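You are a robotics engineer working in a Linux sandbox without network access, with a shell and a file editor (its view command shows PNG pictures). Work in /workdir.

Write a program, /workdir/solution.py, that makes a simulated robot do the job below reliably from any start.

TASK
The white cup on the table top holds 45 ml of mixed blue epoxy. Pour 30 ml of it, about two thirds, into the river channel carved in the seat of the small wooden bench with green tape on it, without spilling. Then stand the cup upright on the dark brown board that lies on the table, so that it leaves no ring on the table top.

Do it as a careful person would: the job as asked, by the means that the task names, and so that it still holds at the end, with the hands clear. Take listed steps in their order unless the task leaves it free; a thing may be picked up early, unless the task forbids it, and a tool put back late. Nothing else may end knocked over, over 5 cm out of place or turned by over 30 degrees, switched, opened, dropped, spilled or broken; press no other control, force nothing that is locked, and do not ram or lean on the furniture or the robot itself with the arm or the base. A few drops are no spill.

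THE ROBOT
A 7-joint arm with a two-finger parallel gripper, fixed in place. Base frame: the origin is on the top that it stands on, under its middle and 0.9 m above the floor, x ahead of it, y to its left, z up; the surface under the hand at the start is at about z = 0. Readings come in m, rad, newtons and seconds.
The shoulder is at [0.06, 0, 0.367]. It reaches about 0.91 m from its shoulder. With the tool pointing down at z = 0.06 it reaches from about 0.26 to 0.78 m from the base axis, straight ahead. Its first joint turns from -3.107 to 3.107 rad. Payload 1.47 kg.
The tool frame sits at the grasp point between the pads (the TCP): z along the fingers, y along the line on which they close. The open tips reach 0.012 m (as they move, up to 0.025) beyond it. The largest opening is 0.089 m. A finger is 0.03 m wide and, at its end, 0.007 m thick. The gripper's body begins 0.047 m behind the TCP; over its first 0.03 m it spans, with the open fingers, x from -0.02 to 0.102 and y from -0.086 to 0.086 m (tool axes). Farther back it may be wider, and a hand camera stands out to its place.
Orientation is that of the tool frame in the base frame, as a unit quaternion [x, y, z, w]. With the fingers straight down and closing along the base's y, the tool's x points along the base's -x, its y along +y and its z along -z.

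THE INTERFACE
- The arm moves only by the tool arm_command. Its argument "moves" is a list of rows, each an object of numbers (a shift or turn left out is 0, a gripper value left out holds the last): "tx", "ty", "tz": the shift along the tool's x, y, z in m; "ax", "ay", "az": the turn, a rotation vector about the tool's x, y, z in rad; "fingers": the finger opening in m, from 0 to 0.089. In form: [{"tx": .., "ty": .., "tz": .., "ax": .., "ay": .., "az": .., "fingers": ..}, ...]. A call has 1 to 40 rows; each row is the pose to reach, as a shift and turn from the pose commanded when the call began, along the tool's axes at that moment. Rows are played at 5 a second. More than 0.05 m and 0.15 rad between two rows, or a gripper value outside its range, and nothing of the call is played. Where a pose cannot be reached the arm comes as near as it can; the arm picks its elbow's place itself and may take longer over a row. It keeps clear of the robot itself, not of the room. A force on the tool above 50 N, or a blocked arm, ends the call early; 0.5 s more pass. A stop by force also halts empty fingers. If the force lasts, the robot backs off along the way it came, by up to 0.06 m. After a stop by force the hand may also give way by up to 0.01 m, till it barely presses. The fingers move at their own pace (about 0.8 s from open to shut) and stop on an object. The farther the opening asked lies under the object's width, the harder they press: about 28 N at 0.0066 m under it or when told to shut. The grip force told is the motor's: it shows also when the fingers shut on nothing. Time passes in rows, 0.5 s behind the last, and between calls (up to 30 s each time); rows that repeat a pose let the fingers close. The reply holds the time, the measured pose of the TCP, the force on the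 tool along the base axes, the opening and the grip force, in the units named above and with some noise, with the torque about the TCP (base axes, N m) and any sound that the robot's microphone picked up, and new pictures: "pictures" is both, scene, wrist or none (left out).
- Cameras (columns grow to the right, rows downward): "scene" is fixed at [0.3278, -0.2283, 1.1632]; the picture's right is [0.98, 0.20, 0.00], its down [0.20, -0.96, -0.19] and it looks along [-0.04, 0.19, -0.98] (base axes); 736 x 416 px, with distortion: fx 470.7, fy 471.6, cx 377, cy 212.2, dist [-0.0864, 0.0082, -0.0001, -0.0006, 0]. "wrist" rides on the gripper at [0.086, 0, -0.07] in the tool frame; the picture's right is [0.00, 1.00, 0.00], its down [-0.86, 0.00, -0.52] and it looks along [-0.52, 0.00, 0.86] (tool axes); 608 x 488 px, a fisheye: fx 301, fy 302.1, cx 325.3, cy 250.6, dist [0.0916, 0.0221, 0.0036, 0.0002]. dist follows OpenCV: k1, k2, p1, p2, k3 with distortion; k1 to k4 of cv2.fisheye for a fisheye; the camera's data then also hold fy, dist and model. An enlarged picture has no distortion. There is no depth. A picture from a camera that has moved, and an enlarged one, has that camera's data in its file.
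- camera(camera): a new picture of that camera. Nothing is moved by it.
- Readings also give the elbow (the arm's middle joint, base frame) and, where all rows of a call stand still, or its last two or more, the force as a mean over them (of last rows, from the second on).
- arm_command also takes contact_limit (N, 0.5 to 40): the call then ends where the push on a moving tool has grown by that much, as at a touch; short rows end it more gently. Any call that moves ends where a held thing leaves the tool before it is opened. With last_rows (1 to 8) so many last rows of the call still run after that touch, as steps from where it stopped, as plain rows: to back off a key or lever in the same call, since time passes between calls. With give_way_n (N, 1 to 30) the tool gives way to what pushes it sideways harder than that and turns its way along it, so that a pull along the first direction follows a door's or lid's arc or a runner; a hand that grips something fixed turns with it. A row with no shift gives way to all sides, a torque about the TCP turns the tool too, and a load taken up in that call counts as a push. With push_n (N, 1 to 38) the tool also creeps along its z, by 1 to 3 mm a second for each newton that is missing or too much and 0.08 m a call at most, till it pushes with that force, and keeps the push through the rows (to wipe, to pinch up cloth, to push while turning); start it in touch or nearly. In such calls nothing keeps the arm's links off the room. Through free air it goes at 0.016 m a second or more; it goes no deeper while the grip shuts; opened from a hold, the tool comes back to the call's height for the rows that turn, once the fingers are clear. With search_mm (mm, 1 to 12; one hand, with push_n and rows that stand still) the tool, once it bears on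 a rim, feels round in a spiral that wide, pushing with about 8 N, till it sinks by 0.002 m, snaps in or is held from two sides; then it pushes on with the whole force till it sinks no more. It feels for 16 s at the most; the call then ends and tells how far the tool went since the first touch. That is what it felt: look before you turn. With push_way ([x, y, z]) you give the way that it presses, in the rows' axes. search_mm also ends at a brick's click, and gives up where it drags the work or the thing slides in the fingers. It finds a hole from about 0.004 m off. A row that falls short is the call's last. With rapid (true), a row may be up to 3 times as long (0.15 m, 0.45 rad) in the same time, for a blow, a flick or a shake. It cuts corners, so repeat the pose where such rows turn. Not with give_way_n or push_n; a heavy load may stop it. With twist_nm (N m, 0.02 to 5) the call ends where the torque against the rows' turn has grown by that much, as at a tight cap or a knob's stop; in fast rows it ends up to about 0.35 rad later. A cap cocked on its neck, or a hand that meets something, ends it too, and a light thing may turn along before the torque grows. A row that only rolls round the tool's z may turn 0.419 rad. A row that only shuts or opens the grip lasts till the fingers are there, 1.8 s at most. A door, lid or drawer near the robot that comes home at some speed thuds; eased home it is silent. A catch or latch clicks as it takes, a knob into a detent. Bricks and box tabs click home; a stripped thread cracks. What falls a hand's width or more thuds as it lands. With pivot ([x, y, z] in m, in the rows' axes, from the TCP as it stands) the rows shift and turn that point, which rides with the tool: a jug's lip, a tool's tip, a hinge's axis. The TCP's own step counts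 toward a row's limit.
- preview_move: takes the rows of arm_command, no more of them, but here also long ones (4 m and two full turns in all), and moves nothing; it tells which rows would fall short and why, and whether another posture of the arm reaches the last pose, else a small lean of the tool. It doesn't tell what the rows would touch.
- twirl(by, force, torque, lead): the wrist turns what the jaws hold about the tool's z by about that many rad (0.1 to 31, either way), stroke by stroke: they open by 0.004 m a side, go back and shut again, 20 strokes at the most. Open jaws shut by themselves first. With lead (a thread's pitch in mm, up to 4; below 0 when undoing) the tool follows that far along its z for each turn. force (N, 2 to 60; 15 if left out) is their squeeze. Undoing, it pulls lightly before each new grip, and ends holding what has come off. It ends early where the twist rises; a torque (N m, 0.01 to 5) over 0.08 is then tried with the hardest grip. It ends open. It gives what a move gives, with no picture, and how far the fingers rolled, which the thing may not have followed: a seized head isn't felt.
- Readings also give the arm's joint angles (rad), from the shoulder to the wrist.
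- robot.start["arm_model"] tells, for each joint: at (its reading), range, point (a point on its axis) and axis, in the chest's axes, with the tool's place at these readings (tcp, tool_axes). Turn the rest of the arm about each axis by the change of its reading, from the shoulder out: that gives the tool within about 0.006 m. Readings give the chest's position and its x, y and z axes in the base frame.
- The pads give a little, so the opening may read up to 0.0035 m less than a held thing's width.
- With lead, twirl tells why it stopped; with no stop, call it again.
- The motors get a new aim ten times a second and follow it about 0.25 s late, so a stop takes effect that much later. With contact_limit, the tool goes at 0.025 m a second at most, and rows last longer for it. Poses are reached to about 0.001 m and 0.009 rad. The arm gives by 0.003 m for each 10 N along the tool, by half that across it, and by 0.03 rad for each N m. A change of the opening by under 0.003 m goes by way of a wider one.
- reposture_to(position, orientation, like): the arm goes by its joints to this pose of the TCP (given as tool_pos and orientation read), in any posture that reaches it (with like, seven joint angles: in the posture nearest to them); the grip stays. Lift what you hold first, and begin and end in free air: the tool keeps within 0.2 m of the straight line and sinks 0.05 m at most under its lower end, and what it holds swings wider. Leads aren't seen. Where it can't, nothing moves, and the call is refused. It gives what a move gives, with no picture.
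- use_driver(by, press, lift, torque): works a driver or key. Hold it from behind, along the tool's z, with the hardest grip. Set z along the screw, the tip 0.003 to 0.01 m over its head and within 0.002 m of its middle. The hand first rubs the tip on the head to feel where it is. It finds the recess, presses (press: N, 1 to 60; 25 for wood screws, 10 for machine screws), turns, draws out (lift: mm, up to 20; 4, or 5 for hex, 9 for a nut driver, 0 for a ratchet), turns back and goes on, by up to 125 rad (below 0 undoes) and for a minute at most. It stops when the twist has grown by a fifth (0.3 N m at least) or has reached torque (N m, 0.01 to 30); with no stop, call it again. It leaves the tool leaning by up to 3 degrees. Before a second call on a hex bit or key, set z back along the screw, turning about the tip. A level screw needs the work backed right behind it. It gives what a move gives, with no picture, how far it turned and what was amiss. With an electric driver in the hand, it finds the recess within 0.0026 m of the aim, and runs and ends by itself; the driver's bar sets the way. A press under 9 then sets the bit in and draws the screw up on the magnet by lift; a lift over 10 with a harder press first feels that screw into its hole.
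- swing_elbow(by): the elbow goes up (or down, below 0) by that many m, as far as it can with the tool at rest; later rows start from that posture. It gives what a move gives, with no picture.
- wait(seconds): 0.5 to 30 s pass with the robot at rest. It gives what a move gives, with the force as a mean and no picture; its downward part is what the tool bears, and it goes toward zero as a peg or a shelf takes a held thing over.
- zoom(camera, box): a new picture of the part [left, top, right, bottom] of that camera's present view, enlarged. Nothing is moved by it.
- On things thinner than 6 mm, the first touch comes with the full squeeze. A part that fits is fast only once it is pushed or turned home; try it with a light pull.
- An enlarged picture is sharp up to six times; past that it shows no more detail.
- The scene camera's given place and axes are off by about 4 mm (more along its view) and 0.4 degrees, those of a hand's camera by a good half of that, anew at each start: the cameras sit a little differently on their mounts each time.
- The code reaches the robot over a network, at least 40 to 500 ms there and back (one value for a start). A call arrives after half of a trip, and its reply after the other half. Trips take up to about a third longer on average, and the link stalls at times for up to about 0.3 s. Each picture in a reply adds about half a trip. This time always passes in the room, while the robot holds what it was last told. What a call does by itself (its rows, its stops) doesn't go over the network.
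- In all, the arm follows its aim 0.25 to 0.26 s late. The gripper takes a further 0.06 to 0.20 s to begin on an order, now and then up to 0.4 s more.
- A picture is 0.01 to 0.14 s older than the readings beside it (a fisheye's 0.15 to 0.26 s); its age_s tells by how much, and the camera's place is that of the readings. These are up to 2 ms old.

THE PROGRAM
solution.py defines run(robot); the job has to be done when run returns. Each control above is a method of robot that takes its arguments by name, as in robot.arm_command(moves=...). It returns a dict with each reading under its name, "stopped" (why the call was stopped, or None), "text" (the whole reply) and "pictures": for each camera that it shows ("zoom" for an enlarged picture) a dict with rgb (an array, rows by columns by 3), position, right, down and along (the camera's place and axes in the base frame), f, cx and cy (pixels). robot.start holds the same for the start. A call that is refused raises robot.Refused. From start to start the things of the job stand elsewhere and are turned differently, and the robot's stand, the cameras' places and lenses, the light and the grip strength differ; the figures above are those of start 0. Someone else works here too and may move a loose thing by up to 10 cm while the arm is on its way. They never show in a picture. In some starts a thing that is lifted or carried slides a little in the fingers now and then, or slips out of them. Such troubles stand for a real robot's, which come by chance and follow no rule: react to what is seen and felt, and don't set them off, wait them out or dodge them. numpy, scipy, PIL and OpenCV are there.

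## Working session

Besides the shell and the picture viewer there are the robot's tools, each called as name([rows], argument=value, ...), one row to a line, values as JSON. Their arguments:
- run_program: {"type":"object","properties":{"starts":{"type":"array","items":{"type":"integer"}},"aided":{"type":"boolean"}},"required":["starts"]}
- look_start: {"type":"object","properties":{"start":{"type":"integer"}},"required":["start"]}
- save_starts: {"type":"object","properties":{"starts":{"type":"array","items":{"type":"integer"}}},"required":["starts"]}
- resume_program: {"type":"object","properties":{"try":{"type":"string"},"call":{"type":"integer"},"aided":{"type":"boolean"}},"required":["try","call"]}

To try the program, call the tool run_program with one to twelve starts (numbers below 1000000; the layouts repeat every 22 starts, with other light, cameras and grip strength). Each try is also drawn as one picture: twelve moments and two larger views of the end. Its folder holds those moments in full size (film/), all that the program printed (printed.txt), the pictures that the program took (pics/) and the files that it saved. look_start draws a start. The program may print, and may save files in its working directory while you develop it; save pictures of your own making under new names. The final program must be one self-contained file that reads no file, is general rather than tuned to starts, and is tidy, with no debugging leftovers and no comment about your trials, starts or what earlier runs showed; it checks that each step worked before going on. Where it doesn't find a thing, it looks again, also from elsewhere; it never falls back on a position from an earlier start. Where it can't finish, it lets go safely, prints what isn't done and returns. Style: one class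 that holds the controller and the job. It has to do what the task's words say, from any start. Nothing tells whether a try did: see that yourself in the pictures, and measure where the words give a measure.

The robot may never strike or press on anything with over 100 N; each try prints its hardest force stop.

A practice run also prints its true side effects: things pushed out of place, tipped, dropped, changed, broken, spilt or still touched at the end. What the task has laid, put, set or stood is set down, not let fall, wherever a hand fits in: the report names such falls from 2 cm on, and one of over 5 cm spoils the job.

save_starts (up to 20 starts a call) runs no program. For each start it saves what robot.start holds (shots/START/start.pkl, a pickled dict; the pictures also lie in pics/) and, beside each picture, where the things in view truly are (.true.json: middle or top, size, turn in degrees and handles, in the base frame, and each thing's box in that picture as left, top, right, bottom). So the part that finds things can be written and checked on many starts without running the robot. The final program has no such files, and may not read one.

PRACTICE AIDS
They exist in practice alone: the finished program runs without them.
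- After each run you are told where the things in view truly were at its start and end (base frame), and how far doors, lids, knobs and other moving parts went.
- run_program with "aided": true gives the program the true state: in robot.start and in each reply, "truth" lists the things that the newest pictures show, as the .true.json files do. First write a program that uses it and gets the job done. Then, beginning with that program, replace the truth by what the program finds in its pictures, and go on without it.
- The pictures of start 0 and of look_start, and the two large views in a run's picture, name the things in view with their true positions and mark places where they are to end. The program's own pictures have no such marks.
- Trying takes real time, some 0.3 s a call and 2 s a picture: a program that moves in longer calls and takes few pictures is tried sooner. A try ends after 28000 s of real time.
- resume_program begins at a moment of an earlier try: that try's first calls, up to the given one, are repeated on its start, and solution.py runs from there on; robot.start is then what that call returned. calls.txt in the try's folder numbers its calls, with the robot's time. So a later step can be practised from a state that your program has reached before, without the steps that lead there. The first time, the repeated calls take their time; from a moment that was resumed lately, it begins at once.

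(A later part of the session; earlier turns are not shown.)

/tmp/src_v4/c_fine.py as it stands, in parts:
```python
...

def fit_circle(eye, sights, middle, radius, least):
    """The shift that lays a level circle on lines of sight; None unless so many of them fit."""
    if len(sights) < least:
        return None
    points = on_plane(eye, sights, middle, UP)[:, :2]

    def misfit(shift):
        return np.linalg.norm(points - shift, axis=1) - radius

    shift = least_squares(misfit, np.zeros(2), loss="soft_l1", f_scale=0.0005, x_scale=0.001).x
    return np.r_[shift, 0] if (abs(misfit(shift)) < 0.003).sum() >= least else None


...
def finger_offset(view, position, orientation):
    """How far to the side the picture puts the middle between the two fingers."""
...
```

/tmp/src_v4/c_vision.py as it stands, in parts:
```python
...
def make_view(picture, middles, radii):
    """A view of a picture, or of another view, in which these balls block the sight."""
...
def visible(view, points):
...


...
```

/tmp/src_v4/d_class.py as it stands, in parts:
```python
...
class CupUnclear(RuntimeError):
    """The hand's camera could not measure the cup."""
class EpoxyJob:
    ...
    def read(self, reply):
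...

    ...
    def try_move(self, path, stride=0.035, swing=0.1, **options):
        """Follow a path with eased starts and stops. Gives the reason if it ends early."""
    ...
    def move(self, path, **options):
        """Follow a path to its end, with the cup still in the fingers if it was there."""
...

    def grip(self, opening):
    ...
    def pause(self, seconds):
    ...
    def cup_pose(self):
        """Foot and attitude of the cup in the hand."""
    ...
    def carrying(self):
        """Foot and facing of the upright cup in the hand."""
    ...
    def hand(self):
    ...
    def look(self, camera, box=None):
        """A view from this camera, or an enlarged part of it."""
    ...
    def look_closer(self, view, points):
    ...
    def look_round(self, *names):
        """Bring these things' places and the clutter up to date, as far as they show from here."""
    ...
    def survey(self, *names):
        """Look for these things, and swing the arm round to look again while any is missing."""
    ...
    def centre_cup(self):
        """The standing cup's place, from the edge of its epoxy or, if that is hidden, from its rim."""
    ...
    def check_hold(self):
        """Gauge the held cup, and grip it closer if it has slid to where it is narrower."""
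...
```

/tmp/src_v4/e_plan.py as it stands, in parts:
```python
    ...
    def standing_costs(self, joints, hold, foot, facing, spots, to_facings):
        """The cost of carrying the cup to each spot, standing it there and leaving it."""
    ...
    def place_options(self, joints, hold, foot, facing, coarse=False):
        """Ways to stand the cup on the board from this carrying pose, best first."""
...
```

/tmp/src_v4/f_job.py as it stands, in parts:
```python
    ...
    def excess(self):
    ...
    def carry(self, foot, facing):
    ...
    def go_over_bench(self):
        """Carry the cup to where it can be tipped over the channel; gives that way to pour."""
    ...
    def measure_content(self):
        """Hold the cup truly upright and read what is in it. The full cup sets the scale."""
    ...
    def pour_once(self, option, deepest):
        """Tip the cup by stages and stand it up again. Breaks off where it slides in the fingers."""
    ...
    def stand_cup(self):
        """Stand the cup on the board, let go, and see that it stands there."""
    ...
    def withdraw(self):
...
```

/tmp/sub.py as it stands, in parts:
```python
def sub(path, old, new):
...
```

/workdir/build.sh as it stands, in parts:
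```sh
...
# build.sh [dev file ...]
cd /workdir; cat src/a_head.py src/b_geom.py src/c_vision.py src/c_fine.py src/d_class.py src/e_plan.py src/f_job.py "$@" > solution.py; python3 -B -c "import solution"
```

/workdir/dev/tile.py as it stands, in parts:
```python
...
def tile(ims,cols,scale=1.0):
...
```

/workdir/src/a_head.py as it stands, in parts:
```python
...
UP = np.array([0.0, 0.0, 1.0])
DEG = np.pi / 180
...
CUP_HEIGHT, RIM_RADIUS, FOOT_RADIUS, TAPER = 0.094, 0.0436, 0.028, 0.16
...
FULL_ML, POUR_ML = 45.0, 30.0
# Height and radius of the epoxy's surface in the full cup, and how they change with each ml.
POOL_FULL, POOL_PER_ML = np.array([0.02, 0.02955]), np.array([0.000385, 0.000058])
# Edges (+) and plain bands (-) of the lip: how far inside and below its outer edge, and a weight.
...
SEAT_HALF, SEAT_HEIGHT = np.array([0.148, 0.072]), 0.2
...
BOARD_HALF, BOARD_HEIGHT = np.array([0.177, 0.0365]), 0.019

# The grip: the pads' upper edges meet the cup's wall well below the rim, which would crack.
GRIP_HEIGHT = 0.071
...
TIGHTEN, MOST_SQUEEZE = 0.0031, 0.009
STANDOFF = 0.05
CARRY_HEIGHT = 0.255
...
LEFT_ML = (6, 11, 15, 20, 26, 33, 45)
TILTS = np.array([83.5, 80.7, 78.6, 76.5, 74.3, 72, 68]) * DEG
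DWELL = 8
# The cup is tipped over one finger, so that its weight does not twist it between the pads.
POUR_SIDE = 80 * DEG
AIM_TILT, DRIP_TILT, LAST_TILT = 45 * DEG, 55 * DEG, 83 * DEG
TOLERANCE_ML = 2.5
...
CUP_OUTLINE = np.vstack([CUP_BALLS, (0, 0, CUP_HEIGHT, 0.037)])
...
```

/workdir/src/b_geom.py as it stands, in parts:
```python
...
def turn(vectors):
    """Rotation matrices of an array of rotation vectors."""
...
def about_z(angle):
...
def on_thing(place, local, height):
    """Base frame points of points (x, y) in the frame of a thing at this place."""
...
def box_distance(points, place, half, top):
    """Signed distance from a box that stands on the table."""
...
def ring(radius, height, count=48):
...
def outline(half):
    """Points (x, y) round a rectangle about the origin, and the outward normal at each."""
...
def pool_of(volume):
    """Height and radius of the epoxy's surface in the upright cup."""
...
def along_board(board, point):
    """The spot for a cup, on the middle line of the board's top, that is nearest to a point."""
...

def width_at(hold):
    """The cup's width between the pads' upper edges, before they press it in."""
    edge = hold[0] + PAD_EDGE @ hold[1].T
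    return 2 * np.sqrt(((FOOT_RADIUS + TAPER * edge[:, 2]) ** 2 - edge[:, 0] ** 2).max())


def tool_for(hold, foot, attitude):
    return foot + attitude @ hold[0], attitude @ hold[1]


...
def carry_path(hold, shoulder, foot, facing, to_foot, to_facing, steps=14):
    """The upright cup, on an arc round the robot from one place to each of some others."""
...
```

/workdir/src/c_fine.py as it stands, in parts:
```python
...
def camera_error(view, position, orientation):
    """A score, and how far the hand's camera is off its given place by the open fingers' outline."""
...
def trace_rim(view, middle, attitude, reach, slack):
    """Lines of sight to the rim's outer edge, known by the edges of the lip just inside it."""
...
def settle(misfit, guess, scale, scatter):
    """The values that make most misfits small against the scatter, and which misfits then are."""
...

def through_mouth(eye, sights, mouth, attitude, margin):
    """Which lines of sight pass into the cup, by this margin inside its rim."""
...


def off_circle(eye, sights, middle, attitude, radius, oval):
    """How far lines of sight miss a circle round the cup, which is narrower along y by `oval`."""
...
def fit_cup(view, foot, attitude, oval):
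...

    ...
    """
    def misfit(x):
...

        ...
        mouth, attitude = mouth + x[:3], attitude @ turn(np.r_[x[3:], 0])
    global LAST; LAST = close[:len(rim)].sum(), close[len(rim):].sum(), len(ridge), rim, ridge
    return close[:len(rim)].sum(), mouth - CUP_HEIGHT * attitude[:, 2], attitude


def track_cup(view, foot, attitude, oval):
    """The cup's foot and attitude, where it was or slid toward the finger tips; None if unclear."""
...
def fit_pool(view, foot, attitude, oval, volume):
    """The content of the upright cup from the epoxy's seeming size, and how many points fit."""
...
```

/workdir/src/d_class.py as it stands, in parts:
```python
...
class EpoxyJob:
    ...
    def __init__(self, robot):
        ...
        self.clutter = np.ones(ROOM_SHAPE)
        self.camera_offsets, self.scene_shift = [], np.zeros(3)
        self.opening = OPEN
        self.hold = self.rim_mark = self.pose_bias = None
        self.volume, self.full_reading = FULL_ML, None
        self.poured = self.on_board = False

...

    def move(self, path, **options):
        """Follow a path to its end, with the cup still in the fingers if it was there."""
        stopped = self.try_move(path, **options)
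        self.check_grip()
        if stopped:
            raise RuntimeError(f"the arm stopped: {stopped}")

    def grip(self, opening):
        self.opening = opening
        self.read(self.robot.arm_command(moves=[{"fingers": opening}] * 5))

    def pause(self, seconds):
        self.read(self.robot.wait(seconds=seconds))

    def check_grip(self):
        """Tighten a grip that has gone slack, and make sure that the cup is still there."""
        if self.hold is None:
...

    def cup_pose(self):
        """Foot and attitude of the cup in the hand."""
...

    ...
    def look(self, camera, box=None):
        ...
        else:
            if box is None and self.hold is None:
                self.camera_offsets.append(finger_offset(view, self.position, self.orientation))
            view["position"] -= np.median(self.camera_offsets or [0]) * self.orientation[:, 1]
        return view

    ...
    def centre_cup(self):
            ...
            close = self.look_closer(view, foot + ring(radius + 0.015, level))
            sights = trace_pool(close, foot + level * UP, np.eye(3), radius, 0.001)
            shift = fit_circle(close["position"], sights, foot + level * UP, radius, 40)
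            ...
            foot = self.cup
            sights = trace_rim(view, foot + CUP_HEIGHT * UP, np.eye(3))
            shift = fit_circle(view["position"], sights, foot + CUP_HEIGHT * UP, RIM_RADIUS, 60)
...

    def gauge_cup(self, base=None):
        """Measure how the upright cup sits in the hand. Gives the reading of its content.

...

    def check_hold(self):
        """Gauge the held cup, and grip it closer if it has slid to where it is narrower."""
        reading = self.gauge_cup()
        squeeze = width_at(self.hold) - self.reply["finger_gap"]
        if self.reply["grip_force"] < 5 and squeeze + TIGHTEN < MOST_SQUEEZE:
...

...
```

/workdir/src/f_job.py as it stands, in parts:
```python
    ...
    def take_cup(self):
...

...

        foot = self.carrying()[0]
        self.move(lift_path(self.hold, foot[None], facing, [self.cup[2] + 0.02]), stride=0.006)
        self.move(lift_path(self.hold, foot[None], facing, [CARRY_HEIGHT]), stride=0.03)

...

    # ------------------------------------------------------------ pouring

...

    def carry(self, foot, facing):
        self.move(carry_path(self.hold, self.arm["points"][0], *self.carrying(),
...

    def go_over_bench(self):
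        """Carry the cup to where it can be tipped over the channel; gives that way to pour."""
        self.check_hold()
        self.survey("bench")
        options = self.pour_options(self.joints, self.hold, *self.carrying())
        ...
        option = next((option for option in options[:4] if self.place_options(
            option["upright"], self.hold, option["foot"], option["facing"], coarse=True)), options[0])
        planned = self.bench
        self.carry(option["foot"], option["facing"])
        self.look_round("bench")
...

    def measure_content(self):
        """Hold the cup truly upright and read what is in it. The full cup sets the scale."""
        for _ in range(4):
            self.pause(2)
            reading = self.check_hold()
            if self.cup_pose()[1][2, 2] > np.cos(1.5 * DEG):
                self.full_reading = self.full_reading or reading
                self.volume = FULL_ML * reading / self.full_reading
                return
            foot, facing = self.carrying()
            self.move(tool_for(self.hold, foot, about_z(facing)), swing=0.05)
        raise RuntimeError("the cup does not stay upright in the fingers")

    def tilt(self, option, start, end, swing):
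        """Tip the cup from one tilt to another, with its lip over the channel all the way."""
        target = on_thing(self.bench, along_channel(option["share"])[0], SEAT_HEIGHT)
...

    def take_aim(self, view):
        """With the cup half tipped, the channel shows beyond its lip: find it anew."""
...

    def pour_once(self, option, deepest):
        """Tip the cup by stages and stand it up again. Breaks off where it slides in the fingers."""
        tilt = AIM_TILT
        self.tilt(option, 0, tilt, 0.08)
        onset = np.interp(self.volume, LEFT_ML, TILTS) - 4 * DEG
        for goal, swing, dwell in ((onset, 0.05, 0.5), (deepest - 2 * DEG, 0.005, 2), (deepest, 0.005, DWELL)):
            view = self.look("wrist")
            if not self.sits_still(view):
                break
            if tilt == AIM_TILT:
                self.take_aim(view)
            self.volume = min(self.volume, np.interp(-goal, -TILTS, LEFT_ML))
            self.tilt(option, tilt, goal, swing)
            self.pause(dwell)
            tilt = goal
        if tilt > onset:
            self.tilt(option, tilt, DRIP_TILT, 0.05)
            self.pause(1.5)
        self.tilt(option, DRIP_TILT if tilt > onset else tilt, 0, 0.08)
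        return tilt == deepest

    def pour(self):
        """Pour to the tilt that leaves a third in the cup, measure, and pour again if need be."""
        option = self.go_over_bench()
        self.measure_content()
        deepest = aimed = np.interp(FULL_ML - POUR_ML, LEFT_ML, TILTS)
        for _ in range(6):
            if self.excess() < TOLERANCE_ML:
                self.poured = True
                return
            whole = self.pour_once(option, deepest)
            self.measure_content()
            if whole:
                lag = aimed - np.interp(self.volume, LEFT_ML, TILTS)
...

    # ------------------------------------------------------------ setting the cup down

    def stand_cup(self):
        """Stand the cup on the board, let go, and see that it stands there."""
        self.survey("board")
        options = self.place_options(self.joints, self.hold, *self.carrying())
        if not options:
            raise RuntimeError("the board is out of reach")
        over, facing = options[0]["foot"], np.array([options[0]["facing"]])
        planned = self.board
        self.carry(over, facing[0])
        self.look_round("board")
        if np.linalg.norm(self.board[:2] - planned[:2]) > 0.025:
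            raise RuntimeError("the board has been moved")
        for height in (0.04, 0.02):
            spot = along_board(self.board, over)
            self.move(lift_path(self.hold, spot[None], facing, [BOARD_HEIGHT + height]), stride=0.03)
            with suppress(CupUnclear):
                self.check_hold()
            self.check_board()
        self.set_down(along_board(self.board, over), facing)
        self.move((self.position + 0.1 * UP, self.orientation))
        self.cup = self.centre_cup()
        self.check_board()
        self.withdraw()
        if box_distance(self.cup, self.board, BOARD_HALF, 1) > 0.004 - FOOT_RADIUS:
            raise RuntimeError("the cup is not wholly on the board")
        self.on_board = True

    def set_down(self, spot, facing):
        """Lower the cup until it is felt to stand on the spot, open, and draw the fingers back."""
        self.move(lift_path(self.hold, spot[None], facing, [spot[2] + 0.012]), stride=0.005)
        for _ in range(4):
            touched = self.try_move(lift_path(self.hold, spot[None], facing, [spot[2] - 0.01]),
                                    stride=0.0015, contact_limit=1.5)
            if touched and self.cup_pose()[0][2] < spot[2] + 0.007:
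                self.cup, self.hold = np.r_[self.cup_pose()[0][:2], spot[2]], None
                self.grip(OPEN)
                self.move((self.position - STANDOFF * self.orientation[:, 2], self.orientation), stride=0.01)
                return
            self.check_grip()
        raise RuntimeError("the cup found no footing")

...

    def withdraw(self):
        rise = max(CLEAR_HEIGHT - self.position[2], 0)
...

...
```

```bash
cd /workdir; grep -rh -i "left the tool" runs/025*/printed.txt runs/025*/calls.txt | head -3; python3 - <<'EOF'
exec(open('/tmp/sub.py').read())
A='src/a_head.py'; B='src/b_geom.py'; D='src/d_class.py'; E='src/e_plan.py'; F='src/f_job.py'
def cut(path,a,b,new=''):
    s=open(path).read(); i=s.index(a); j=s.index(b,i) if b else len(s); open(path,'w').write(s[:i]+new+s[j:])
sub(A,'np.array([0.02, 0.02955]), np.array([0.000385, 0.000058])','np.array([0.0209, 0.02969]), np.array([0.000417, 0.000063])')
cut(A,'# The grip:','STANDOFF','''# The grip: the fingers lie nearly level, and the tapered cup hangs between the pads' upper edges.
# It is soft and would crack, so it is only lightly squeezed.
GRIP_HEIGHT = 0.071
GRIP_IN_TOOL = np.array([0.015, 0.0, 0.005])
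PITCHES = np.array([16, 25, 35]) * DEG
OPEN, SHUT = 0.089, 0.076
# Under a grip force of SLACK the fingers close by TIGHTEN, their least step that does not open them.
SLACK, TIGHTEN = 0.6, 0.0031
# By what share the cup narrows between the pads, at these grip forces.
GRIP_FORCES, OVALS = (2.5, 8), (0.025, 0.062)
''')
sub(A,'POUR_SIDE = 80 * DEG','POUR_SIDE = 90 * DEG')
cut(B,'def width_at(','def tool_for(','''def steep_enough(hold):
    """This hold, turned about the cup's foot as far as it takes to keep the wrist off the table."""
    lean = turn((0, max(PITCHES[0] + np.arcsin(hold[1][2, 2]), 0), 0))
    return lean @ hold[0], lean @ hold[1]


''')
sub('src/c_fine.py',"    global LAST; LAST = close[:len(rim)].sum(), close[len(rim):].sum(), len(ridge), rim, ridge\n","")
sub('src/c_fine.py','''def through_mouth(''','''def fit_circle(eye, sights, middle, radius, least):
    """The shift that lays a level circle on lines of sight; None unless so many of them fit."""
    def misfit(shift):
        return off_circle(eye, sights, middle + np.r_[shift, 0], np.eye(3), radius, 0)

    if len(sights) < least:
        return None
    shift, close = settle(misfit, np.zeros(2), 0.001, 0.0008)
    return np.r_[shift, 0] if close.sum() >= least else None


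def through_mouth(''')
sub(D,'''        self.camera_offsets, self.scene_shift = [], np.zeros(3)
        self.opening = OPEN
        self.hold = self.rim_mark = self.pose_bias = None
        self.volume, self.full_reading = FULL_ML, None
''','''        self.wrist_fit, self.scene_shift = (0.2, np.zeros(3)), np.zeros(3)
        self.opening, self.hold = OPEN, None
        self.volume = FULL_ML
''')
cut(D,'    def move(self','    def grip(self','''    def move(self, path, **options):
        """Follow a path to its end. It goes on after a stop for a cup that slid but is still held."""
        positions, orientations = np.reshape(path[0], (-1, 3)), np.reshape(path[1], (-1, 3, 3))
        for _ in range(4):
            stopped = self.try_move((positions, orientations), **options)
            self.check_grip()
            if not stopped:
                return
            if "left the tool" not in stopped:
                break
            reached = (np.linalg.norm(positions - self.position, axis=1)
                       + 0.1 * np.linalg.norm(orientations - self.orientation, axis=(1, 2))).argmin()
            positions, orientations = positions[reached:], orientations[reached:]
        raise RuntimeError(f"the arm stopped: {stopped}")

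''')
cut(D,'    def check_grip(self','    def cup_pose(','''    def gripping(self):
        """Whether the fingers press on something. A low reading is checked, as it may be noise."""
        for _ in range(3):
            if self.reply["grip_force"] > SLACK:
                return True
            self.pause(0.5)
        return False

    def check_grip(self):
        """Tighten a grip that has gone slack, and make sure that the cup is still there."""
        if self.hold is not None and not self.gripping():
            self.grip(self.opening - TIGHTEN)
            if not self.gripping():
                self.hold = None
                raise RuntimeError("the cup is not in the fingers")

''')
sub(D,'''            if box is None and self.hold is None:
                self.camera_offsets.append(finger_offset(view, self.position, self.orientation))
            view["position"] -= np.median(self.camera_offsets or [0]) * self.orientation[:, 1]
''','''            if box is None and self.hold is None and self.opening == OPEN:
                self.wrist_fit = max(self.wrist_fit, camera_error(view, self.position, self.orientation),
                                     key=lambda fit: fit[0])
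            view["position"] += self.orientation @ self.wrist_fit[1]
''')
sub(D,'np.eye(3), radius, 0.001)','np.eye(3), radius, 0.012, 0.001)')
sub(D,'trace_rim(view, foot + CUP_HEIGHT * UP, np.eye(3))','trace_rim(view, foot + CUP_HEIGHT * UP, np.eye(3), 0.012, 0.003)')
cut(D,'    def gauge_cup(self',None,'''    def oval(self):
        return 0 if self.opening == OPEN else np.interp(self.reply["grip_force"], GRIP_FORCES, OVALS)

    def gauge_cup(self):
        """Measure how the cup sits in the hand. Gives the view."""
        for _ in range(2):
            view = self.look("wrist")
            pose = track_cup(view, *self.cup_pose(), self.oval())
            if pose is not None:
                foot, attitude = pose
                self.hold = (self.position - foot) @ attitude, attitude.T @ self.orientation
                return view
        raise CupUnclear("the cup does not show clearly between the fingers")

    def look_past_cup(self):
        """A view from the hand, which also brings the hold up to date if the cup shows clearly."""
        try:
            return self.gauge_cup()
        except CupUnclear:
            return self.look("wrist")

    def recheck(self, name, view):
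        """The bench's or the board's place anew, from what shows of it round the cup and the hand.

        The place stays where too little is in sight to tell.
        """
        fit, half, height, least = {"bench": (fit_bench, SEAT_HALF, SEAT_HEIGHT, 36),
                                    "board": (fit_board, BOARD_HALF, BOARD_HEIGHT, 14)}[name]
        edge, hidden = on_thing(getattr(self, name), outline(half)[0][None], height), True
        for camera, least in (("wrist", least), ("scene", 1.8 * least)):
            view = view if camera == "wrist" else self.look(camera)
            if self.hold is None:
                view = make_view(view, self.cup + CUP_OUTLINE[:, :3], CUP_OUTLINE[:, 3])
            place = fit(view, getattr(self, name), least)
            if place is not None:
                setattr(self, name, place)
                return
            hidden &= visible(view, edge).sum() < 2 * least
        if not hidden:
            self.lost.add(name)
            raise RuntimeError(f"the {name} does not show under the cup")
''')
cut(F,'        foot = self.carrying()[0]\n','    # ------------------------------------------------------------ pouring','''        self.move(self.foot_over(self.cup, 0.02), stride=0.006)
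        self.move(self.foot_over(self.cup, CARRY_HEIGHT - self.cup[2]), stride=0.03)

    def close_on_cup(self, hold, facing):
        """With the open fingers round the cup: set them true, and grip it lightly."""
        self.hold = hold
        try:
            self.gauge_cup()
            self.cup = np.r_[self.cup_pose()[0][:2], self.cup[2]]
        finally:
            self.hold = None
        self.move(tool_for(hold, self.cup, about_z(facing)), stride=0.003)
        self.grip(SHUT)
        self.hold, self.on_board = hold, False
        self.check_grip()

    def foot_over(self, spot, height):
        """The pose that brings the cup's foot to this height over a spot, with the hand unturned."""
        return self.position + spot + height * UP - self.cup_pose()[0], self.orientation

''')
cut(F,'    def carry(self','    def go_over_bench','''    def carry(self, hold, foot, facing):
        self.move(carry_path(hold, self.arm["points"][0], *self.carrying(),
                             foot[None], np.array([facing])), stride=0.03)

''')
sub(F,'''        self.check_hold()
        self.survey("bench")''','''        self.gauge_cup()
        self.survey("bench")''')
sub(F,'self.carry(option["foot"], option["facing"])','self.carry(self.hold, option["foot"], option["facing"])')
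cut(F,'    def measure_content','    def tilt(self','''    def measure_content(self):
        """Hold the cup truly upright and read what is in it, if enough of the epoxy shows."""
        for _ in range(3):
            self.pause(2)
            view = self.gauge_cup()
            foot, attitude = self.cup_pose()
            if attitude[2, 2] > np.cos(1.5 * DEG):
                close = self.look_closer(view, foot + ring(0.04, pool_of(self.volume)[0]))
                reading, count = fit_pool(close, foot, attitude, self.oval(), self.volume)
                if count >= 50:
                    self.volume = reading
                return
            self.move(tool_for(self.hold, foot, about_z(self.carrying()[1])), swing=0.05)

''')
cut(F,'    def take_aim','    # ------------------------------------------------------------ setting','''    def pour_once(self, option, deepest):
        """Tip the cup by stages, minding the channel and how the cup sits, and stand it up again."""
        self.gauge_cup()
        self.tilt(option, 0, AIM_TILT, 0.08)
        self.recheck("bench", self.look_past_cup())
        tilt, onset = AIM_TILT, np.interp(self.volume, LEFT_ML, TILTS) - 4 * DEG
        for goal, swing, dwell in ((onset, 0.05, 0.5), (deepest - 2 * DEG, 0.005, 1), (deepest, 0.005, DWELL)):
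            self.volume = min(self.volume, np.interp(-goal, -TILTS, LEFT_ML))
            self.tilt(option, tilt, goal, swing)
            self.pause(dwell)
            self.look_past_cup()
            tilt = goal
        self.tilt(option, tilt, DRIP_TILT, 0.05)
        self.pause(1.5)
        self.tilt(option, DRIP_TILT, 0, 0.08)

    def pour(self):
        """Pour to the tilt that leaves a third in the cup, measure, and pour again if need be."""
        option = self.go_over_bench()
        if self.volume < FULL_ML:
            self.measure_content()
        deepest = aimed = np.interp(FULL_ML - POUR_ML, LEFT_ML, TILTS)
        for _ in range(4):
            if self.excess() < TOLERANCE_ML:
                self.poured = True
                return
            self.pour_once(option, deepest)
            self.measure_content()
            lag = aimed - np.interp(self.volume, LEFT_ML, TILTS)
            deepest = min(deepest + np.clip(0.7 * lag, 0, 2 * DEG), LAST_TILT)
        raise RuntimeError("the pour did not come to its measure")

''')
cut(F,'    def stand_cup','    def withdraw','''    def stand_cup(self):
        """Stand the cup on the board, let go, and see that it stands there."""
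        self.survey("board")
        hold = steep_enough(self.hold)
        options = self.place_options(self.joints, hold, *self.carrying())
        if not options:
            raise RuntimeError("the board is out of reach")
        over, planned = options[0]["foot"], self.board
        self.carry(hold, over, options[0]["facing"])
        self.look_round("board")
        if np.linalg.norm(self.board[:2] - planned[:2]) > 0.025:
            raise RuntimeError("the board has been moved")
        for height in (0.045, 0.02):
            self.move(self.foot_over(along_board(self.board, over), height), stride=0.03)
            self.recheck("board", self.look_past_cup())
        self.set_down(along_board(self.board, over))
        self.move((self.position + 0.1 * UP, self.orientation))
        self.cup = self.centre_cup()
        self.recheck("board", self.look("wrist"))
        self.withdraw()
        if box_distance(self.cup, self.board, BOARD_HALF, 1) > 0.004 - FOOT_RADIUS:
            raise RuntimeError("the cup is not wholly on the board")
        self.on_board = True

    def set_down(self, spot):
        """Lower the cup until the spot stops it, open, and draw the fingers back."""
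        self.move(self.foot_over(spot, 0.012), stride=0.005)
        for _ in range(4):
            self.try_move(self.foot_over(spot, -0.006), stride=0.0015, contact_limit=1)
            self.look_past_cup()
            foot, attitude = self.cup_pose()
            if abs(foot[2] - FOOT_RADIUS * np.hypot(*attitude[:2, 2]) - spot[2]) < 0.0035:
                self.cup, self.hold = np.r_[foot[:2], spot[2]], None
                self.grip(OPEN)
                self.move((self.position - STANDOFF * self.orientation[:, 2], self.orientation), stride=0.01)
                return
            self.check_grip()
        raise RuntimeError("the cup found no footing")

    def put_back(self):
        """Stand the cup where it was taken from."""
        hold, facings = steep_enough(self.hold), np.arange(0, 360, 15) * DEG
        costs = self.standing_costs(self.joints, hold, *self.carrying(),
                                    np.tile(self.cup, (len(facings), 1)), facings)
        if not np.isfinite(costs.min()):
            raise RuntimeError("the cup's first place is out of reach")
        self.carry(hold, np.r_[self.cup[:2], CARRY_HEIGHT], facings[costs.argmin()])
        self.move(self.foot_over(self.cup, 0.04), stride=0.03)
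        self.look_past_cup()
        self.set_down(self.cup)
        self.withdraw()

''')
sub(F,'''            option["upright"], self.hold, option["foot"], option["facing"], coarse=True)), options[0])''','''            option["upright"], steep_enough(self.hold), option["foot"], option["facing"], coarse=True)), options[0])''')
EOF
./build.sh; cat dev/t31.py; tail -30 src/c_fine.py
```

```text
stopped 24 stopped in row 11: the held thing left the tool; t
stopped 26 stopped in row 12: the held thing left the tool; t
import sys,re
src=''.join(open(f'src/{f}.py').read() for f in ('a_head','b_geom','c_vision','c_fine','d_class','e_plan','f_job'))
pit=sys.argv[1]
src=src.replace('for pitch in (45 * DEG, 37 * DEG, 28 * DEG):',f'for pitch in np.array({pit}) * DEG:').replace('2 * (45 * DEG - pitch)','0')
exec(open('dev/lib.py').read()); exec(src)
if len(sys.argv)>2: exec(sys.argv[2])
class R: pass
for s in range(22):
    r=R(); r.start=load(f'shots/{s}/start.pkl')
    j=EpoxyJob(r); c,j.bench,j.board=truth(s); j.cup=np.r_[c,0]
    m,rad=body_balls(j.arm,j.joints[None],HAND)
    j.map_clutter([make_view(r.start['pictures'][k],m[0],rad) for k in ('scene','wrist')])
    t=time.time(); P=j.plan_grasps()
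    if not P: print(s,'NONE', len(j.grasp_options()), np.round(c,2)); continue
    p=P[0]; q=p['pour']
    print(s,f"total {p['total']:.2f} grasp {p['cost']:.2f} pour {q['cost']:.2f} place {p['place']['cost']:.2f} pitch {p['pitch']/DEG:.0f} side {(q['way']-q['facing'])/DEG:.0f} share {q['share']} t {time.time()-t:.1f}",np.round(c,2),flush=True)
        x, close = settle(misfit, np.zeros(5), (0.001, 0.001, 0.001, 0.003, 0.003), 0.00025)
        if abs(x[3:]).max() > 0.35:
            return 0, foot, attitude
        mouth, attitude = mouth + x[:3], attitude @ turn(np.r_[x[3:], 0])
    return close[:len(rim)].sum(), mouth - CUP_HEIGHT * attitude[:, 2], attitude


def track_cup(view, foot, attitude, oval):
    """The cup's foot and attitude, where it was or slid toward the finger tips; None if unclear."""
    best = (65, None, None)
    for slide in ((0, 0, 0), (0.01, 0, -0.003), (0.018, 0, -0.009), (-0.008, 0, 0)):
        best = max(best, fit_cup(view, foot + attitude @ slide, attitude, oval), key=lambda fit: fit[0])
        if best[0] > 100:
            break
    return None if best[1] is None else best[1:]


def fit_pool(view, foot, attitude, oval, volume):
    """The content of the upright cup from the epoxy's seeming size, and how many points fit."""
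    def misfit(x):
        level, radius = pool_of(x[2])
        return off_circle(view["position"], sights, foot + attitude @ np.r_[x[:2], level], attitude, radius, oval)

    level, radius = pool_of(volume)
    sights = trace_pool(view, foot + level * attitude[:, 2], attitude, radius, 0.008, 0.006)
    sights = sights[through_mouth(view["position"], sights, foot + CUP_HEIGHT * attitude[:, 2], attitude, 0.0045)]
    if len(sights) < 20:
        return volume, 0
    x, close = settle(misfit, np.r_[0, 0, volume], (0.001, 0.001, 3), 0.00015)
    return x[2], close.sum()
```

```bash
cd /workdir && ls && ls src dev && cat build.sh && wc -l src/* solution.py && cat src/a_head.py src/b_geom.py
```

```text
build.sh
dev
out
pics
runs
shots
solution.py
src
start0
dev:
base.py
cam.py
exp_pour1.py
h1.py
kin.py
lib.py
mont.py
snaps.py
t1.py
t10.py
t11.py
t12.py
t13.py
t14.py
t15.py
t16.py
t17.py
t18.py
t19.py
t2.py
t20.py
t21.py
t22.py
t23.py
t24.py
t25.py
t3.py
t30.py
t31.py
t32.py
t33.py
t34.py
t35.py
t36.py
t37.py
t38.py
t39.py
t4.py
t40.py
t41.py
t42.py
t43.py
t44.py
t5.py
t6.py
t7.py
t8.py
t9.py
tile.py
tp.py
x1.py
x10.py
x11.py
x12.py
x2.py
x3.py
x4.py
x5.py
x6.py
x7.py
x8.py
x9.py

src:
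a_head.py
b_geom.py
c_fine.py
c_vision.py
d_class.py
e_plan.py
f_job.py
#!/bin/bash
# build.sh [dev file ...]
cd /workdir; cat src/a_head.py src/b_geom.py src/c_vision.py src/c_fine.py src/d_class.py src/e_plan.py src/f_job.py "$@" > solution.py; python3 -B -c "import solution"
    89 src/a_head.py
   265 src/b_geom.py
   250 src/c_fine.py
   216 src/c_vision.py
   268 src/d_class.py
   169 src/e_plan.py
   254 src/f_job.py
  1511 solution.py
  3022 total
"""Pour 30 ml of epoxy into the bench's river channel, then stand the cup on the dark board."""

from contextlib import suppress

import cv2
import numpy as np
from scipy import fft, ndimage
from scipy.optimize import least_squares
from scipy.spatial.transform import Rotation, Slerp

# Lengths are in m, angles in rad and volumes in ml. A place on the table is (x, y, yaw).
UP = np.array([0.0, 0.0, 1.0])
DEG = np.pi / 180

# The cup. Its frame has the origin under the middle of its foot and z along its axis.
CUP_HEIGHT, RIM_RADIUS, FOOT_RADIUS, TAPER = 0.094, 0.0436, 0.028, 0.16
RIDGE_DEPTH, RIDGE_RADIUS = 0.0332, 0.0363
FULL_ML, POUR_ML = 45.0, 30.0
# Height and radius of the epoxy's surface in the full cup, and how they change with each ml.
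POOL_FULL, POOL_PER_ML = np.array([0.0209, 0.02969]), np.array([0.000417, 0.000063])
# Edges (+) and plain bands (-) of the lip: how far inside and below its outer edge, and a weight.
RIM_EDGES = ((0, 0, 0.5), (0.00154, 0.0015, 0.5), (0.00225, 0.00235, -0.4), (0.00296, 0.0032, 0.4),
             (0.0044, 0.0032, -0.4))

# The bench and the board. Their frames have the origin in the middle and x along the length.
SEAT_HALF, SEAT_HEIGHT = np.array([0.148, 0.072]), 0.2
CHANNEL = np.array([(-0.126, -0.071), (-0.104, -0.041), (-0.076, -0.019), (-0.041, -0.003),
                    (-0.002, 0.007), (0.029, -0.004), (0.054, -0.028), (0.074, -0.051),
                    (0.089, -0.071)])
CHANNEL_HALF, CHANNEL_DEPTH = 0.018, 0.0095
BOARD_HALF, BOARD_HEIGHT = np.array([0.177, 0.0365]), 0.019

# The grip: the fingers lie nearly level, and the tapered cup hangs between the pads' upper edges.
# It is soft and would crack, so it is only lightly squeezed.
GRIP_HEIGHT = 0.071
GRIP_IN_TOOL = np.array([0.015, 0.0, 0.005])
PITCHES = np.array([16, 25, 35]) * DEG
OPEN, SHUT = 0.089, 0.076
# Under a grip force of SLACK the fingers close by TIGHTEN, their least step that does not open them.
SLACK, TIGHTEN = 0.6, 0.0031
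# By what share the cup narrows between the pads, at these grip forces.
GRIP_FORCES, OVALS = (2.5, 8), (0.025, 0.062)
STANDOFF = 0.05
CARRY_HEIGHT = 0.255
CLEAR_HEIGHT = 0.355

# The pour: the tilt at which so many ml stay in the cup after a dwell of so many seconds.
LEFT_ML = (6, 11, 15, 20, 26, 33, 45)
TILTS = np.array([83.5, 80.7, 78.6, 76.5, 74.3, 72, 68]) * DEG
DWELL = 8
# The cup is tipped over one finger, so that its weight does not twist it between the pads.
POUR_SIDE = 90 * DEG
AIM_TILT, DRIP_TILT, LAST_TILT = 45 * DEG, 55 * DEG, 83 * DEG
TOLERANCE_ML = 2.5

# The robot as rows of balls: (joint, from, to, radius), from the shoulder with all joints at zero.
LINKS = (
    (0, (0, 0, -0.22), (0, 0, 0), 0.06),
    (1, (0, 0.085, 0), (0, 0.085, 0.12), 0.05),
    (2, (0, 0, 0.13), (0.0525, 0, 0.293), 0.055),
    (2, (0.0525, -0.07, 0.293), (0.0525, -0.07, 0.293), 0.055),
    (3, (-0.025, -0.07, 0.37), (-0.025, -0.07, 0.37), 0.05),
    (3, (-0.025, 0, 0.37), (-0.025, 0, 0.48), 0.05),
    (4, (-0.025, -0.04, 0.53), (-0.025, -0.065, 0.58), 0.036),
    (5, (-0.025, -0.055, 0.6355), (-0.025, 0.012, 0.6355), 0.048),
    (5, (-0.063, 0, 0.63), (-0.063, 0, 0.63), 0.05),
    (5, (-0.101, 0, 0.625), (-0.101, 0, 0.72), 0.049),
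)
# The outline of an open finger as the hand's camera sees it, in the tool frame.
FINGER_EDGE = np.array([(0.0144, 0.053, -0.019), (0.0144, 0.0521, 0.011), (0.0144, 0.0452, 0.0118),
                        (-0.0146, 0.0444, 0.0113), (-0.0146, 0.0444, -0.019)])
# The hand as balls in the tool frame: (x, y, z, radius).
HAND = np.array([(0, 0, -0.08, 0.04), (0, 0, -0.12, 0.044), (0.086, 0, -0.075, 0.027),
                 (0.06, 0, -0.11, 0.025)]
                + [(0, side * y, z, r) for side in (-1, 1) for y, z, r in
                   ((0.046, 0.002, 0.017), (0.054, -0.025, 0.02), (0.066, -0.052, 0.022),
                    (0.05, -0.08, 0.022))])
CUP_BALLS = np.array([(0, 0, 0.034, 0.034), (0, 0, 0.066, 0.04)]
                     + [(r * np.cos(a), r * np.sin(a), z, 0.002)
                        for r, z in ((FOOT_RADIUS, 0.002), (RIM_RADIUS, CUP_HEIGHT))
                        for a in np.arange(8) * np.pi / 4])
CUP_OUTLINE = np.vstack([CUP_BALLS, (0, 0, CUP_HEIGHT, 0.037)])
# The robot's own stand: a plate (middle, half sizes, top) and a mast with a box on top.
PLATE = ((-0.012, 0.04, 0.0), (0.14, 0.172), 0.1)
MAST = (-0.107, 0.169)
STRAIGHT_ELBOW, WRIST_LENGTH, WRIST_REACH = 0.4, 0.247, 0.72

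# The space over the table in which other things may lie, as a grid of cells.
ROOM_CORNER, ROOM_CELL, ROOM_SHAPE = np.array([-0.4, -1.0, 0.005]), 0.0125, (124, 161, 20)


# ---------------------------------------------------------------- geometry

def wrap(angle):
    return (angle + np.pi) % (2 * np.pi) - np.pi


def heading(angle):
    """Level unit vectors at these angles from x."""
    angle = np.asarray(angle, float)
    return np.stack([np.cos(angle), np.sin(angle), np.zeros_like(angle)], -1)


def unit(vectors):
    return vectors / np.linalg.norm(vectors, axis=-1, keepdims=True)


def turn(vectors):
    """Rotation matrices of an array of rotation vectors."""
    vectors = np.asarray(vectors, float)
    return Rotation.from_rotvec(vectors.reshape(-1, 3)).as_matrix().reshape(*vectors.shape, 3)


def about_z(angle):
    return turn(np.asarray(angle, float)[..., None] * UP)


def rotate(matrices, vectors):
    return (matrices @ np.asarray(vectors)[..., None])[..., 0]


def on_thing(place, local, height):
    """Base frame points of points (x, y) in the frame of a thing at this place."""
    c, s = np.cos(place[2]), np.sin(place[2])
    x, y = np.asarray(local)[..., 0], np.asarray(local)[..., 1]
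    return np.stack([place[0] + c * x - s * y, place[1] + s * x + c * y, height + 0 * x], -1)


def in_thing(place, points):
    """The x and y of base frame points in the frame of a thing at this place."""
    c, s = np.cos(place[2]), np.sin(place[2])
    dx, dy = points[..., 0] - place[0], points[..., 1] - place[1]
    return c * dx + s * dy, c * dy - s * dx


def box_distance(points, place, half, top):
    """Signed distance from a box that stands on the table."""
    x, y = in_thing(place, points)
    out = np.stack([abs(x) - half[0], abs(y) - half[1], points[..., 2] - top])
    return np.sqrt((np.maximum(out, 0) ** 2).sum(0)) + np.minimum(out.max(0), 0)


def post_distance(points, middle, radius, bottom, top):
    """Signed distance from an upright cylinder."""
    side = np.hypot(points[..., 0] - middle[0], points[..., 1] - middle[1]) - radius
    end = np.maximum(points[..., 2] - top, bottom - points[..., 2])
    return np.hypot(np.maximum(side, 0), np.maximum(end, 0)) + np.minimum(np.maximum(side, end), 0)


def steps(reach, step):
    return np.arange(-round(reach / step), round(reach / step) + 1) * step


def grid(half, step):
    """Points (x, y) that cover a rectangle about the origin, as rows by columns by 2."""
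    return np.stack(np.meshgrid(steps(half[0], step), steps(half[1], step)), -1)


def ring(radius, height, count=48):
    return radius * heading(np.arange(count) * 2 * np.pi / count) + height * UP


def outline(half):
    """Points (x, y) round a rectangle about the origin, and the outward normal at each."""
    points, normals = [], []
    for normal in np.array([(1, 0), (0, 1), (-1, 0), (0, -1)]):
        along = abs(normal[::-1])
        points.append(normal * half + steps(half @ along - 0.006, 0.006)[:, None] * along)
        normals.append(normal + 0 * points[-1])
    return np.vstack(points), np.vstack(normals)


def pool_of(volume):
    """Height and radius of the epoxy's surface in the upright cup."""
    return POOL_FULL + POOL_PER_ML * (volume - FULL_ML)


def along_channel(share):
    """Point and direction of the channel's middle line, at a share of its length."""
    run = np.r_[0, np.cumsum(np.linalg.norm(np.diff(CHANNEL, axis=0), axis=1))]

    def point(s):
        return np.stack([np.interp(s, run / run[-1], column) for column in CHANNEL.T], -1)

    way = point(share + 0.04) - point(share - 0.04)
    return point(share), np.arctan2(way[..., 1], way[..., 0])


def along_board(board, point):
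    """The spot for a cup, on the middle line of the board's top, that is nearest to a point."""
    return on_thing(board, (np.clip(in_thing(board, point)[0], -0.14, 0.14), 0), BOARD_HEIGHT)


def channel_distance(local):
    """Distance of points of the seat from the channel's middle line."""
    offsets, runs = local[..., None, :] - CHANNEL[:-1], np.diff(CHANNEL, axis=0)
    share = np.clip((offsets * runs).sum(-1) / (runs ** 2).sum(-1), 0, 1)
    return np.linalg.norm(offsets - share[..., None] * runs, axis=-1).min(-1)


def shortfall(value, enough):
    """0 where a margin is enough, rising to 1 where it is nil."""
    return np.maximum(1 - value / enough, 0) ** 2


# ---------------------------------------------------------------- the arm's kinematics

def link_frames(arm, joints):
    """For rows of joint angles: each link's rotation and shift, and the joints' axes and points."""
    rotation = np.broadcast_to(np.eye(3), (len(joints), 3, 3))
    shift = np.zeros((len(joints), 3))
    frames, axes, points = [], [], []
    for axis, point, angle in zip(arm["axes"], arm["points"], joints.T):
        axes.append(rotation @ axis)
        points.append(rotation @ point + shift)
        cross = np.cross(np.eye(3), axis)
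        angle = angle[:, None, None]
        rotation = rotation @ (np.eye(3) + np.sin(angle) * cross
                               + (1 - np.cos(angle)) * (cross @ cross))
        shift = points[-1] - rotation @ point
        frames.append((rotation, shift))
    return frames, np.stack(axes, 1), np.stack(points, 1)


def read_arm(start):
    """The arm's axes, tool and balls with all joints at zero, in the base frame."""
    model = start["arm_model"]
    axes = np.array(model["axis"])
    chest = np.array(start["chest position"])
    arm = {"axes": axes / np.linalg.norm(axes, axis=1, keepdims=True),
           "points": np.array(model["point"]) + chest}
    frames, axes, points = link_frames(arm, -np.array([model["at"]]))
    rotation, shift = frames[-1][0][0], frames[-1][1][0]
    tool = Rotation.from_matrix(np.array(model["tool_axes"]).T).as_matrix()
    balls = np.array([(joint, *(points[0, 0] + middle), radius) for joint, a, b, radius in LINKS
                      for middle in np.linspace(a, b, 1 + int(np.ceil(
                          np.linalg.norm(np.subtract(a, b)) / 0.055)))])
    return {"axes": axes[0], "points": points[0], "limits": np.array(model["range"]),
            "tcp": rotation @ (model["tcp"] + chest) + shift, "tool": rotation @ tool,
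            "owner": balls[:, 0].astype(int), "balls": balls[:, 1:]}


def tool_pose(arm, joints):
    rotation, shift = link_frames(arm, joints)[0][-1]
    return rotation @ arm["tcp"] + shift, rotation @ arm["tool"]


def step_toward(arm, joints, position, orientation, damping=1e-5):
    """The least joint motion toward tool poses, as the arm makes it, and the error before it."""
    frames, axes, points = link_frames(arm, joints)
    rotation, shift = frames[-1]
    tcp = rotation @ arm["tcp"] + shift
    off = orientation @ (rotation @ arm["tool"]).transpose(0, 2, 1)
    twist = np.stack([off[:, 2, 1] - off[:, 1, 2], off[:, 0, 2] - off[:, 2, 0],
                      off[:, 1, 0] - off[:, 0, 1]], 1) / 2
    angle = np.arctan2(np.linalg.norm(twist, axis=1), (np.trace(off, axis1=1, axis2=2) - 1) / 2)
    twist *= (angle / np.maximum(np.sin(angle), 1e-9))[:, None]
    error = np.concatenate([position - tcp, twist], 1)
    effect = np.concatenate([np.cross(axes, tcp[:, None] - points), axes], 2)
    normal = effect.transpose(0, 2, 1) @ effect + damping * np.eye(6)
    motion = (effect @ np.linalg.solve(normal, error[..., None]))[..., 0]
    return np.clip(motion, -0.4, 0.4), np.linalg.norm(error[:, :3], axis=1) + 0.15 * angle


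def body_balls(arm, joints, hand):
    """Middles of the links' balls, then of the hand's, for rows of joint angles; and the radii."""
    frames = link_frames(arm, joints)[0]
    in_zero = np.vstack([arm["balls"][:, :3], arm["tcp"] + hand[:, :3] @ arm["tool"].T])
    owner = np.r_[arm["owner"], np.full(len(hand), 6)]
    middles = [in_zero[owner == joint] @ rotation.transpose(0, 2, 1) + shift[:, None]
               for joint, (rotation, shift) in enumerate(frames)]
    return np.concatenate(middles, 1), np.r_[arm["balls"][:, 3], hand[:, 3]]


# ---------------------------------------------------------------- poses of the cup and the tool
# A hold is the tool's (position, orientation) in the cup's frame. A path is (positions,
# orientations), with one row for each candidate and one column for each step.

def hold_at(pitch):
    """The hold with the fingers pointing this far below level and the camera above the cup."""
    c, s = np.cos(pitch), np.sin(pitch)
    orientation = np.array([[s, 0, c], [0, -1, 0], [c, 0, -s]])
    return GRIP_HEIGHT * UP - orientation @ GRIP_IN_TOOL, orientation


def steep_enough(hold):
    """This hold, turned about the cup's foot as far as it takes to keep the wrist off the table."""
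    lean = turn((0, max(PITCHES[0] + np.arcsin(hold[1][2, 2]), 0), 0))
    return lean @ hold[0], lean @ hold[1]


def tool_for(hold, foot, attitude):
    return foot + attitude @ hold[0], attitude @ hold[1]


def hand_with_cup(hold, balls=CUP_BALLS):
    return np.vstack([HAND, np.column_stack([(balls[:, :3] - hold[0]) @ hold[1], balls[:, 3]])])


def join(*paths):
    return tuple(np.concatenate(parts, 1) for parts in zip(*paths))


def backward(path):
    return path[0][:, ::-1], path[1][:, ::-1]


def lift_path(hold, foot, facing, heights):
    """The upright cup, at each of these heights over its foot's place."""
    feet = foot[:, None] * (1, 1, 0) + np.asarray(heights)[:, None] * UP
    return tool_for(hold, feet, about_z(facing[:, None] + 0 * feet[..., 0]))


def leave_path(hold, foot, facing):
    """The open hand, from round the standing cup, back along its fingers and then up."""
    position, orientation = tool_for(hold, foot, about_z(facing))
    back = position[:, None] - orientation[:, None, :, 2] * np.linspace(0, STANDOFF, 3)[:, None]
    rise = np.linspace(0, 1, 6)[1:, None] * (CLEAR_HEIGHT - back[:, -1:, 2:]) * UP
    positions = np.concatenate([back, back[:, -1:] + rise], 1)
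    return positions, np.repeat(orientation[:, None], positions.shape[1], 1)


def carry_path(hold, shoulder, foot, facing, to_foot, to_facing, steps=14):
    """The upright cup, on an arc round the robot from one place to each of some others."""
    share = np.linspace(0, 1, steps + 1)[1:]

    def polar(point):
        x, y = point[..., 0] - shoulder[0], point[..., 1] - shoulder[1]
        return np.hypot(x, y), np.arctan2(y, x)

    def blend(a, b):
        return a + (b - a)[:, None] * share

    (radius, bearing), (to_radius, to_bearing) = polar(foot), polar(to_foot)
    bearings = blend(bearing, to_bearing)
    across = wrap(facing - bearing)
    facings = bearings + blend(across, across + wrap(to_facing - to_bearing - across))
    feet = (shoulder * (1, 1, 0) + blend(radius, to_radius)[..., None] * heading(bearings)
            + blend(foot[2], to_foot[:, 2])[..., None] * UP)
    return tool_for(hold, feet, about_z(facings))


def tilt_path(hold, target, way, facing, tilts):
    """The cup tipped toward `way` by each tilt, its lip over the target and as low as is safe."""
    tilts = np.asarray(tilts, float)
    attitude = (turn(heading(way + np.pi / 2)[:, None] * tilts[:, None])
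                @ about_z(facing)[:, None])
    lip = RIM_RADIUS * heading(way - facing) + CUP_HEIGHT * UP
    balls = np.vstack([np.column_stack([hold[0] + HAND[:, :3] @ hold[1].T, HAND[:, 3]]), CUP_BALLS])
    lowest = (attitude[..., 2, :] @ balls[:, :3].T - balls[:, 3]).min(-1)
    gap = np.interp(tilts, (0, 50 * DEG), (CARRY_HEIGHT - SEAT_HEIGHT, 0.018))
    foot = target[:, None] - rotate(attitude, lip[:, None])
    foot[..., 2] = SEAT_HEIGHT + gap - lowest
    return tool_for(hold, foot, attitude)
```

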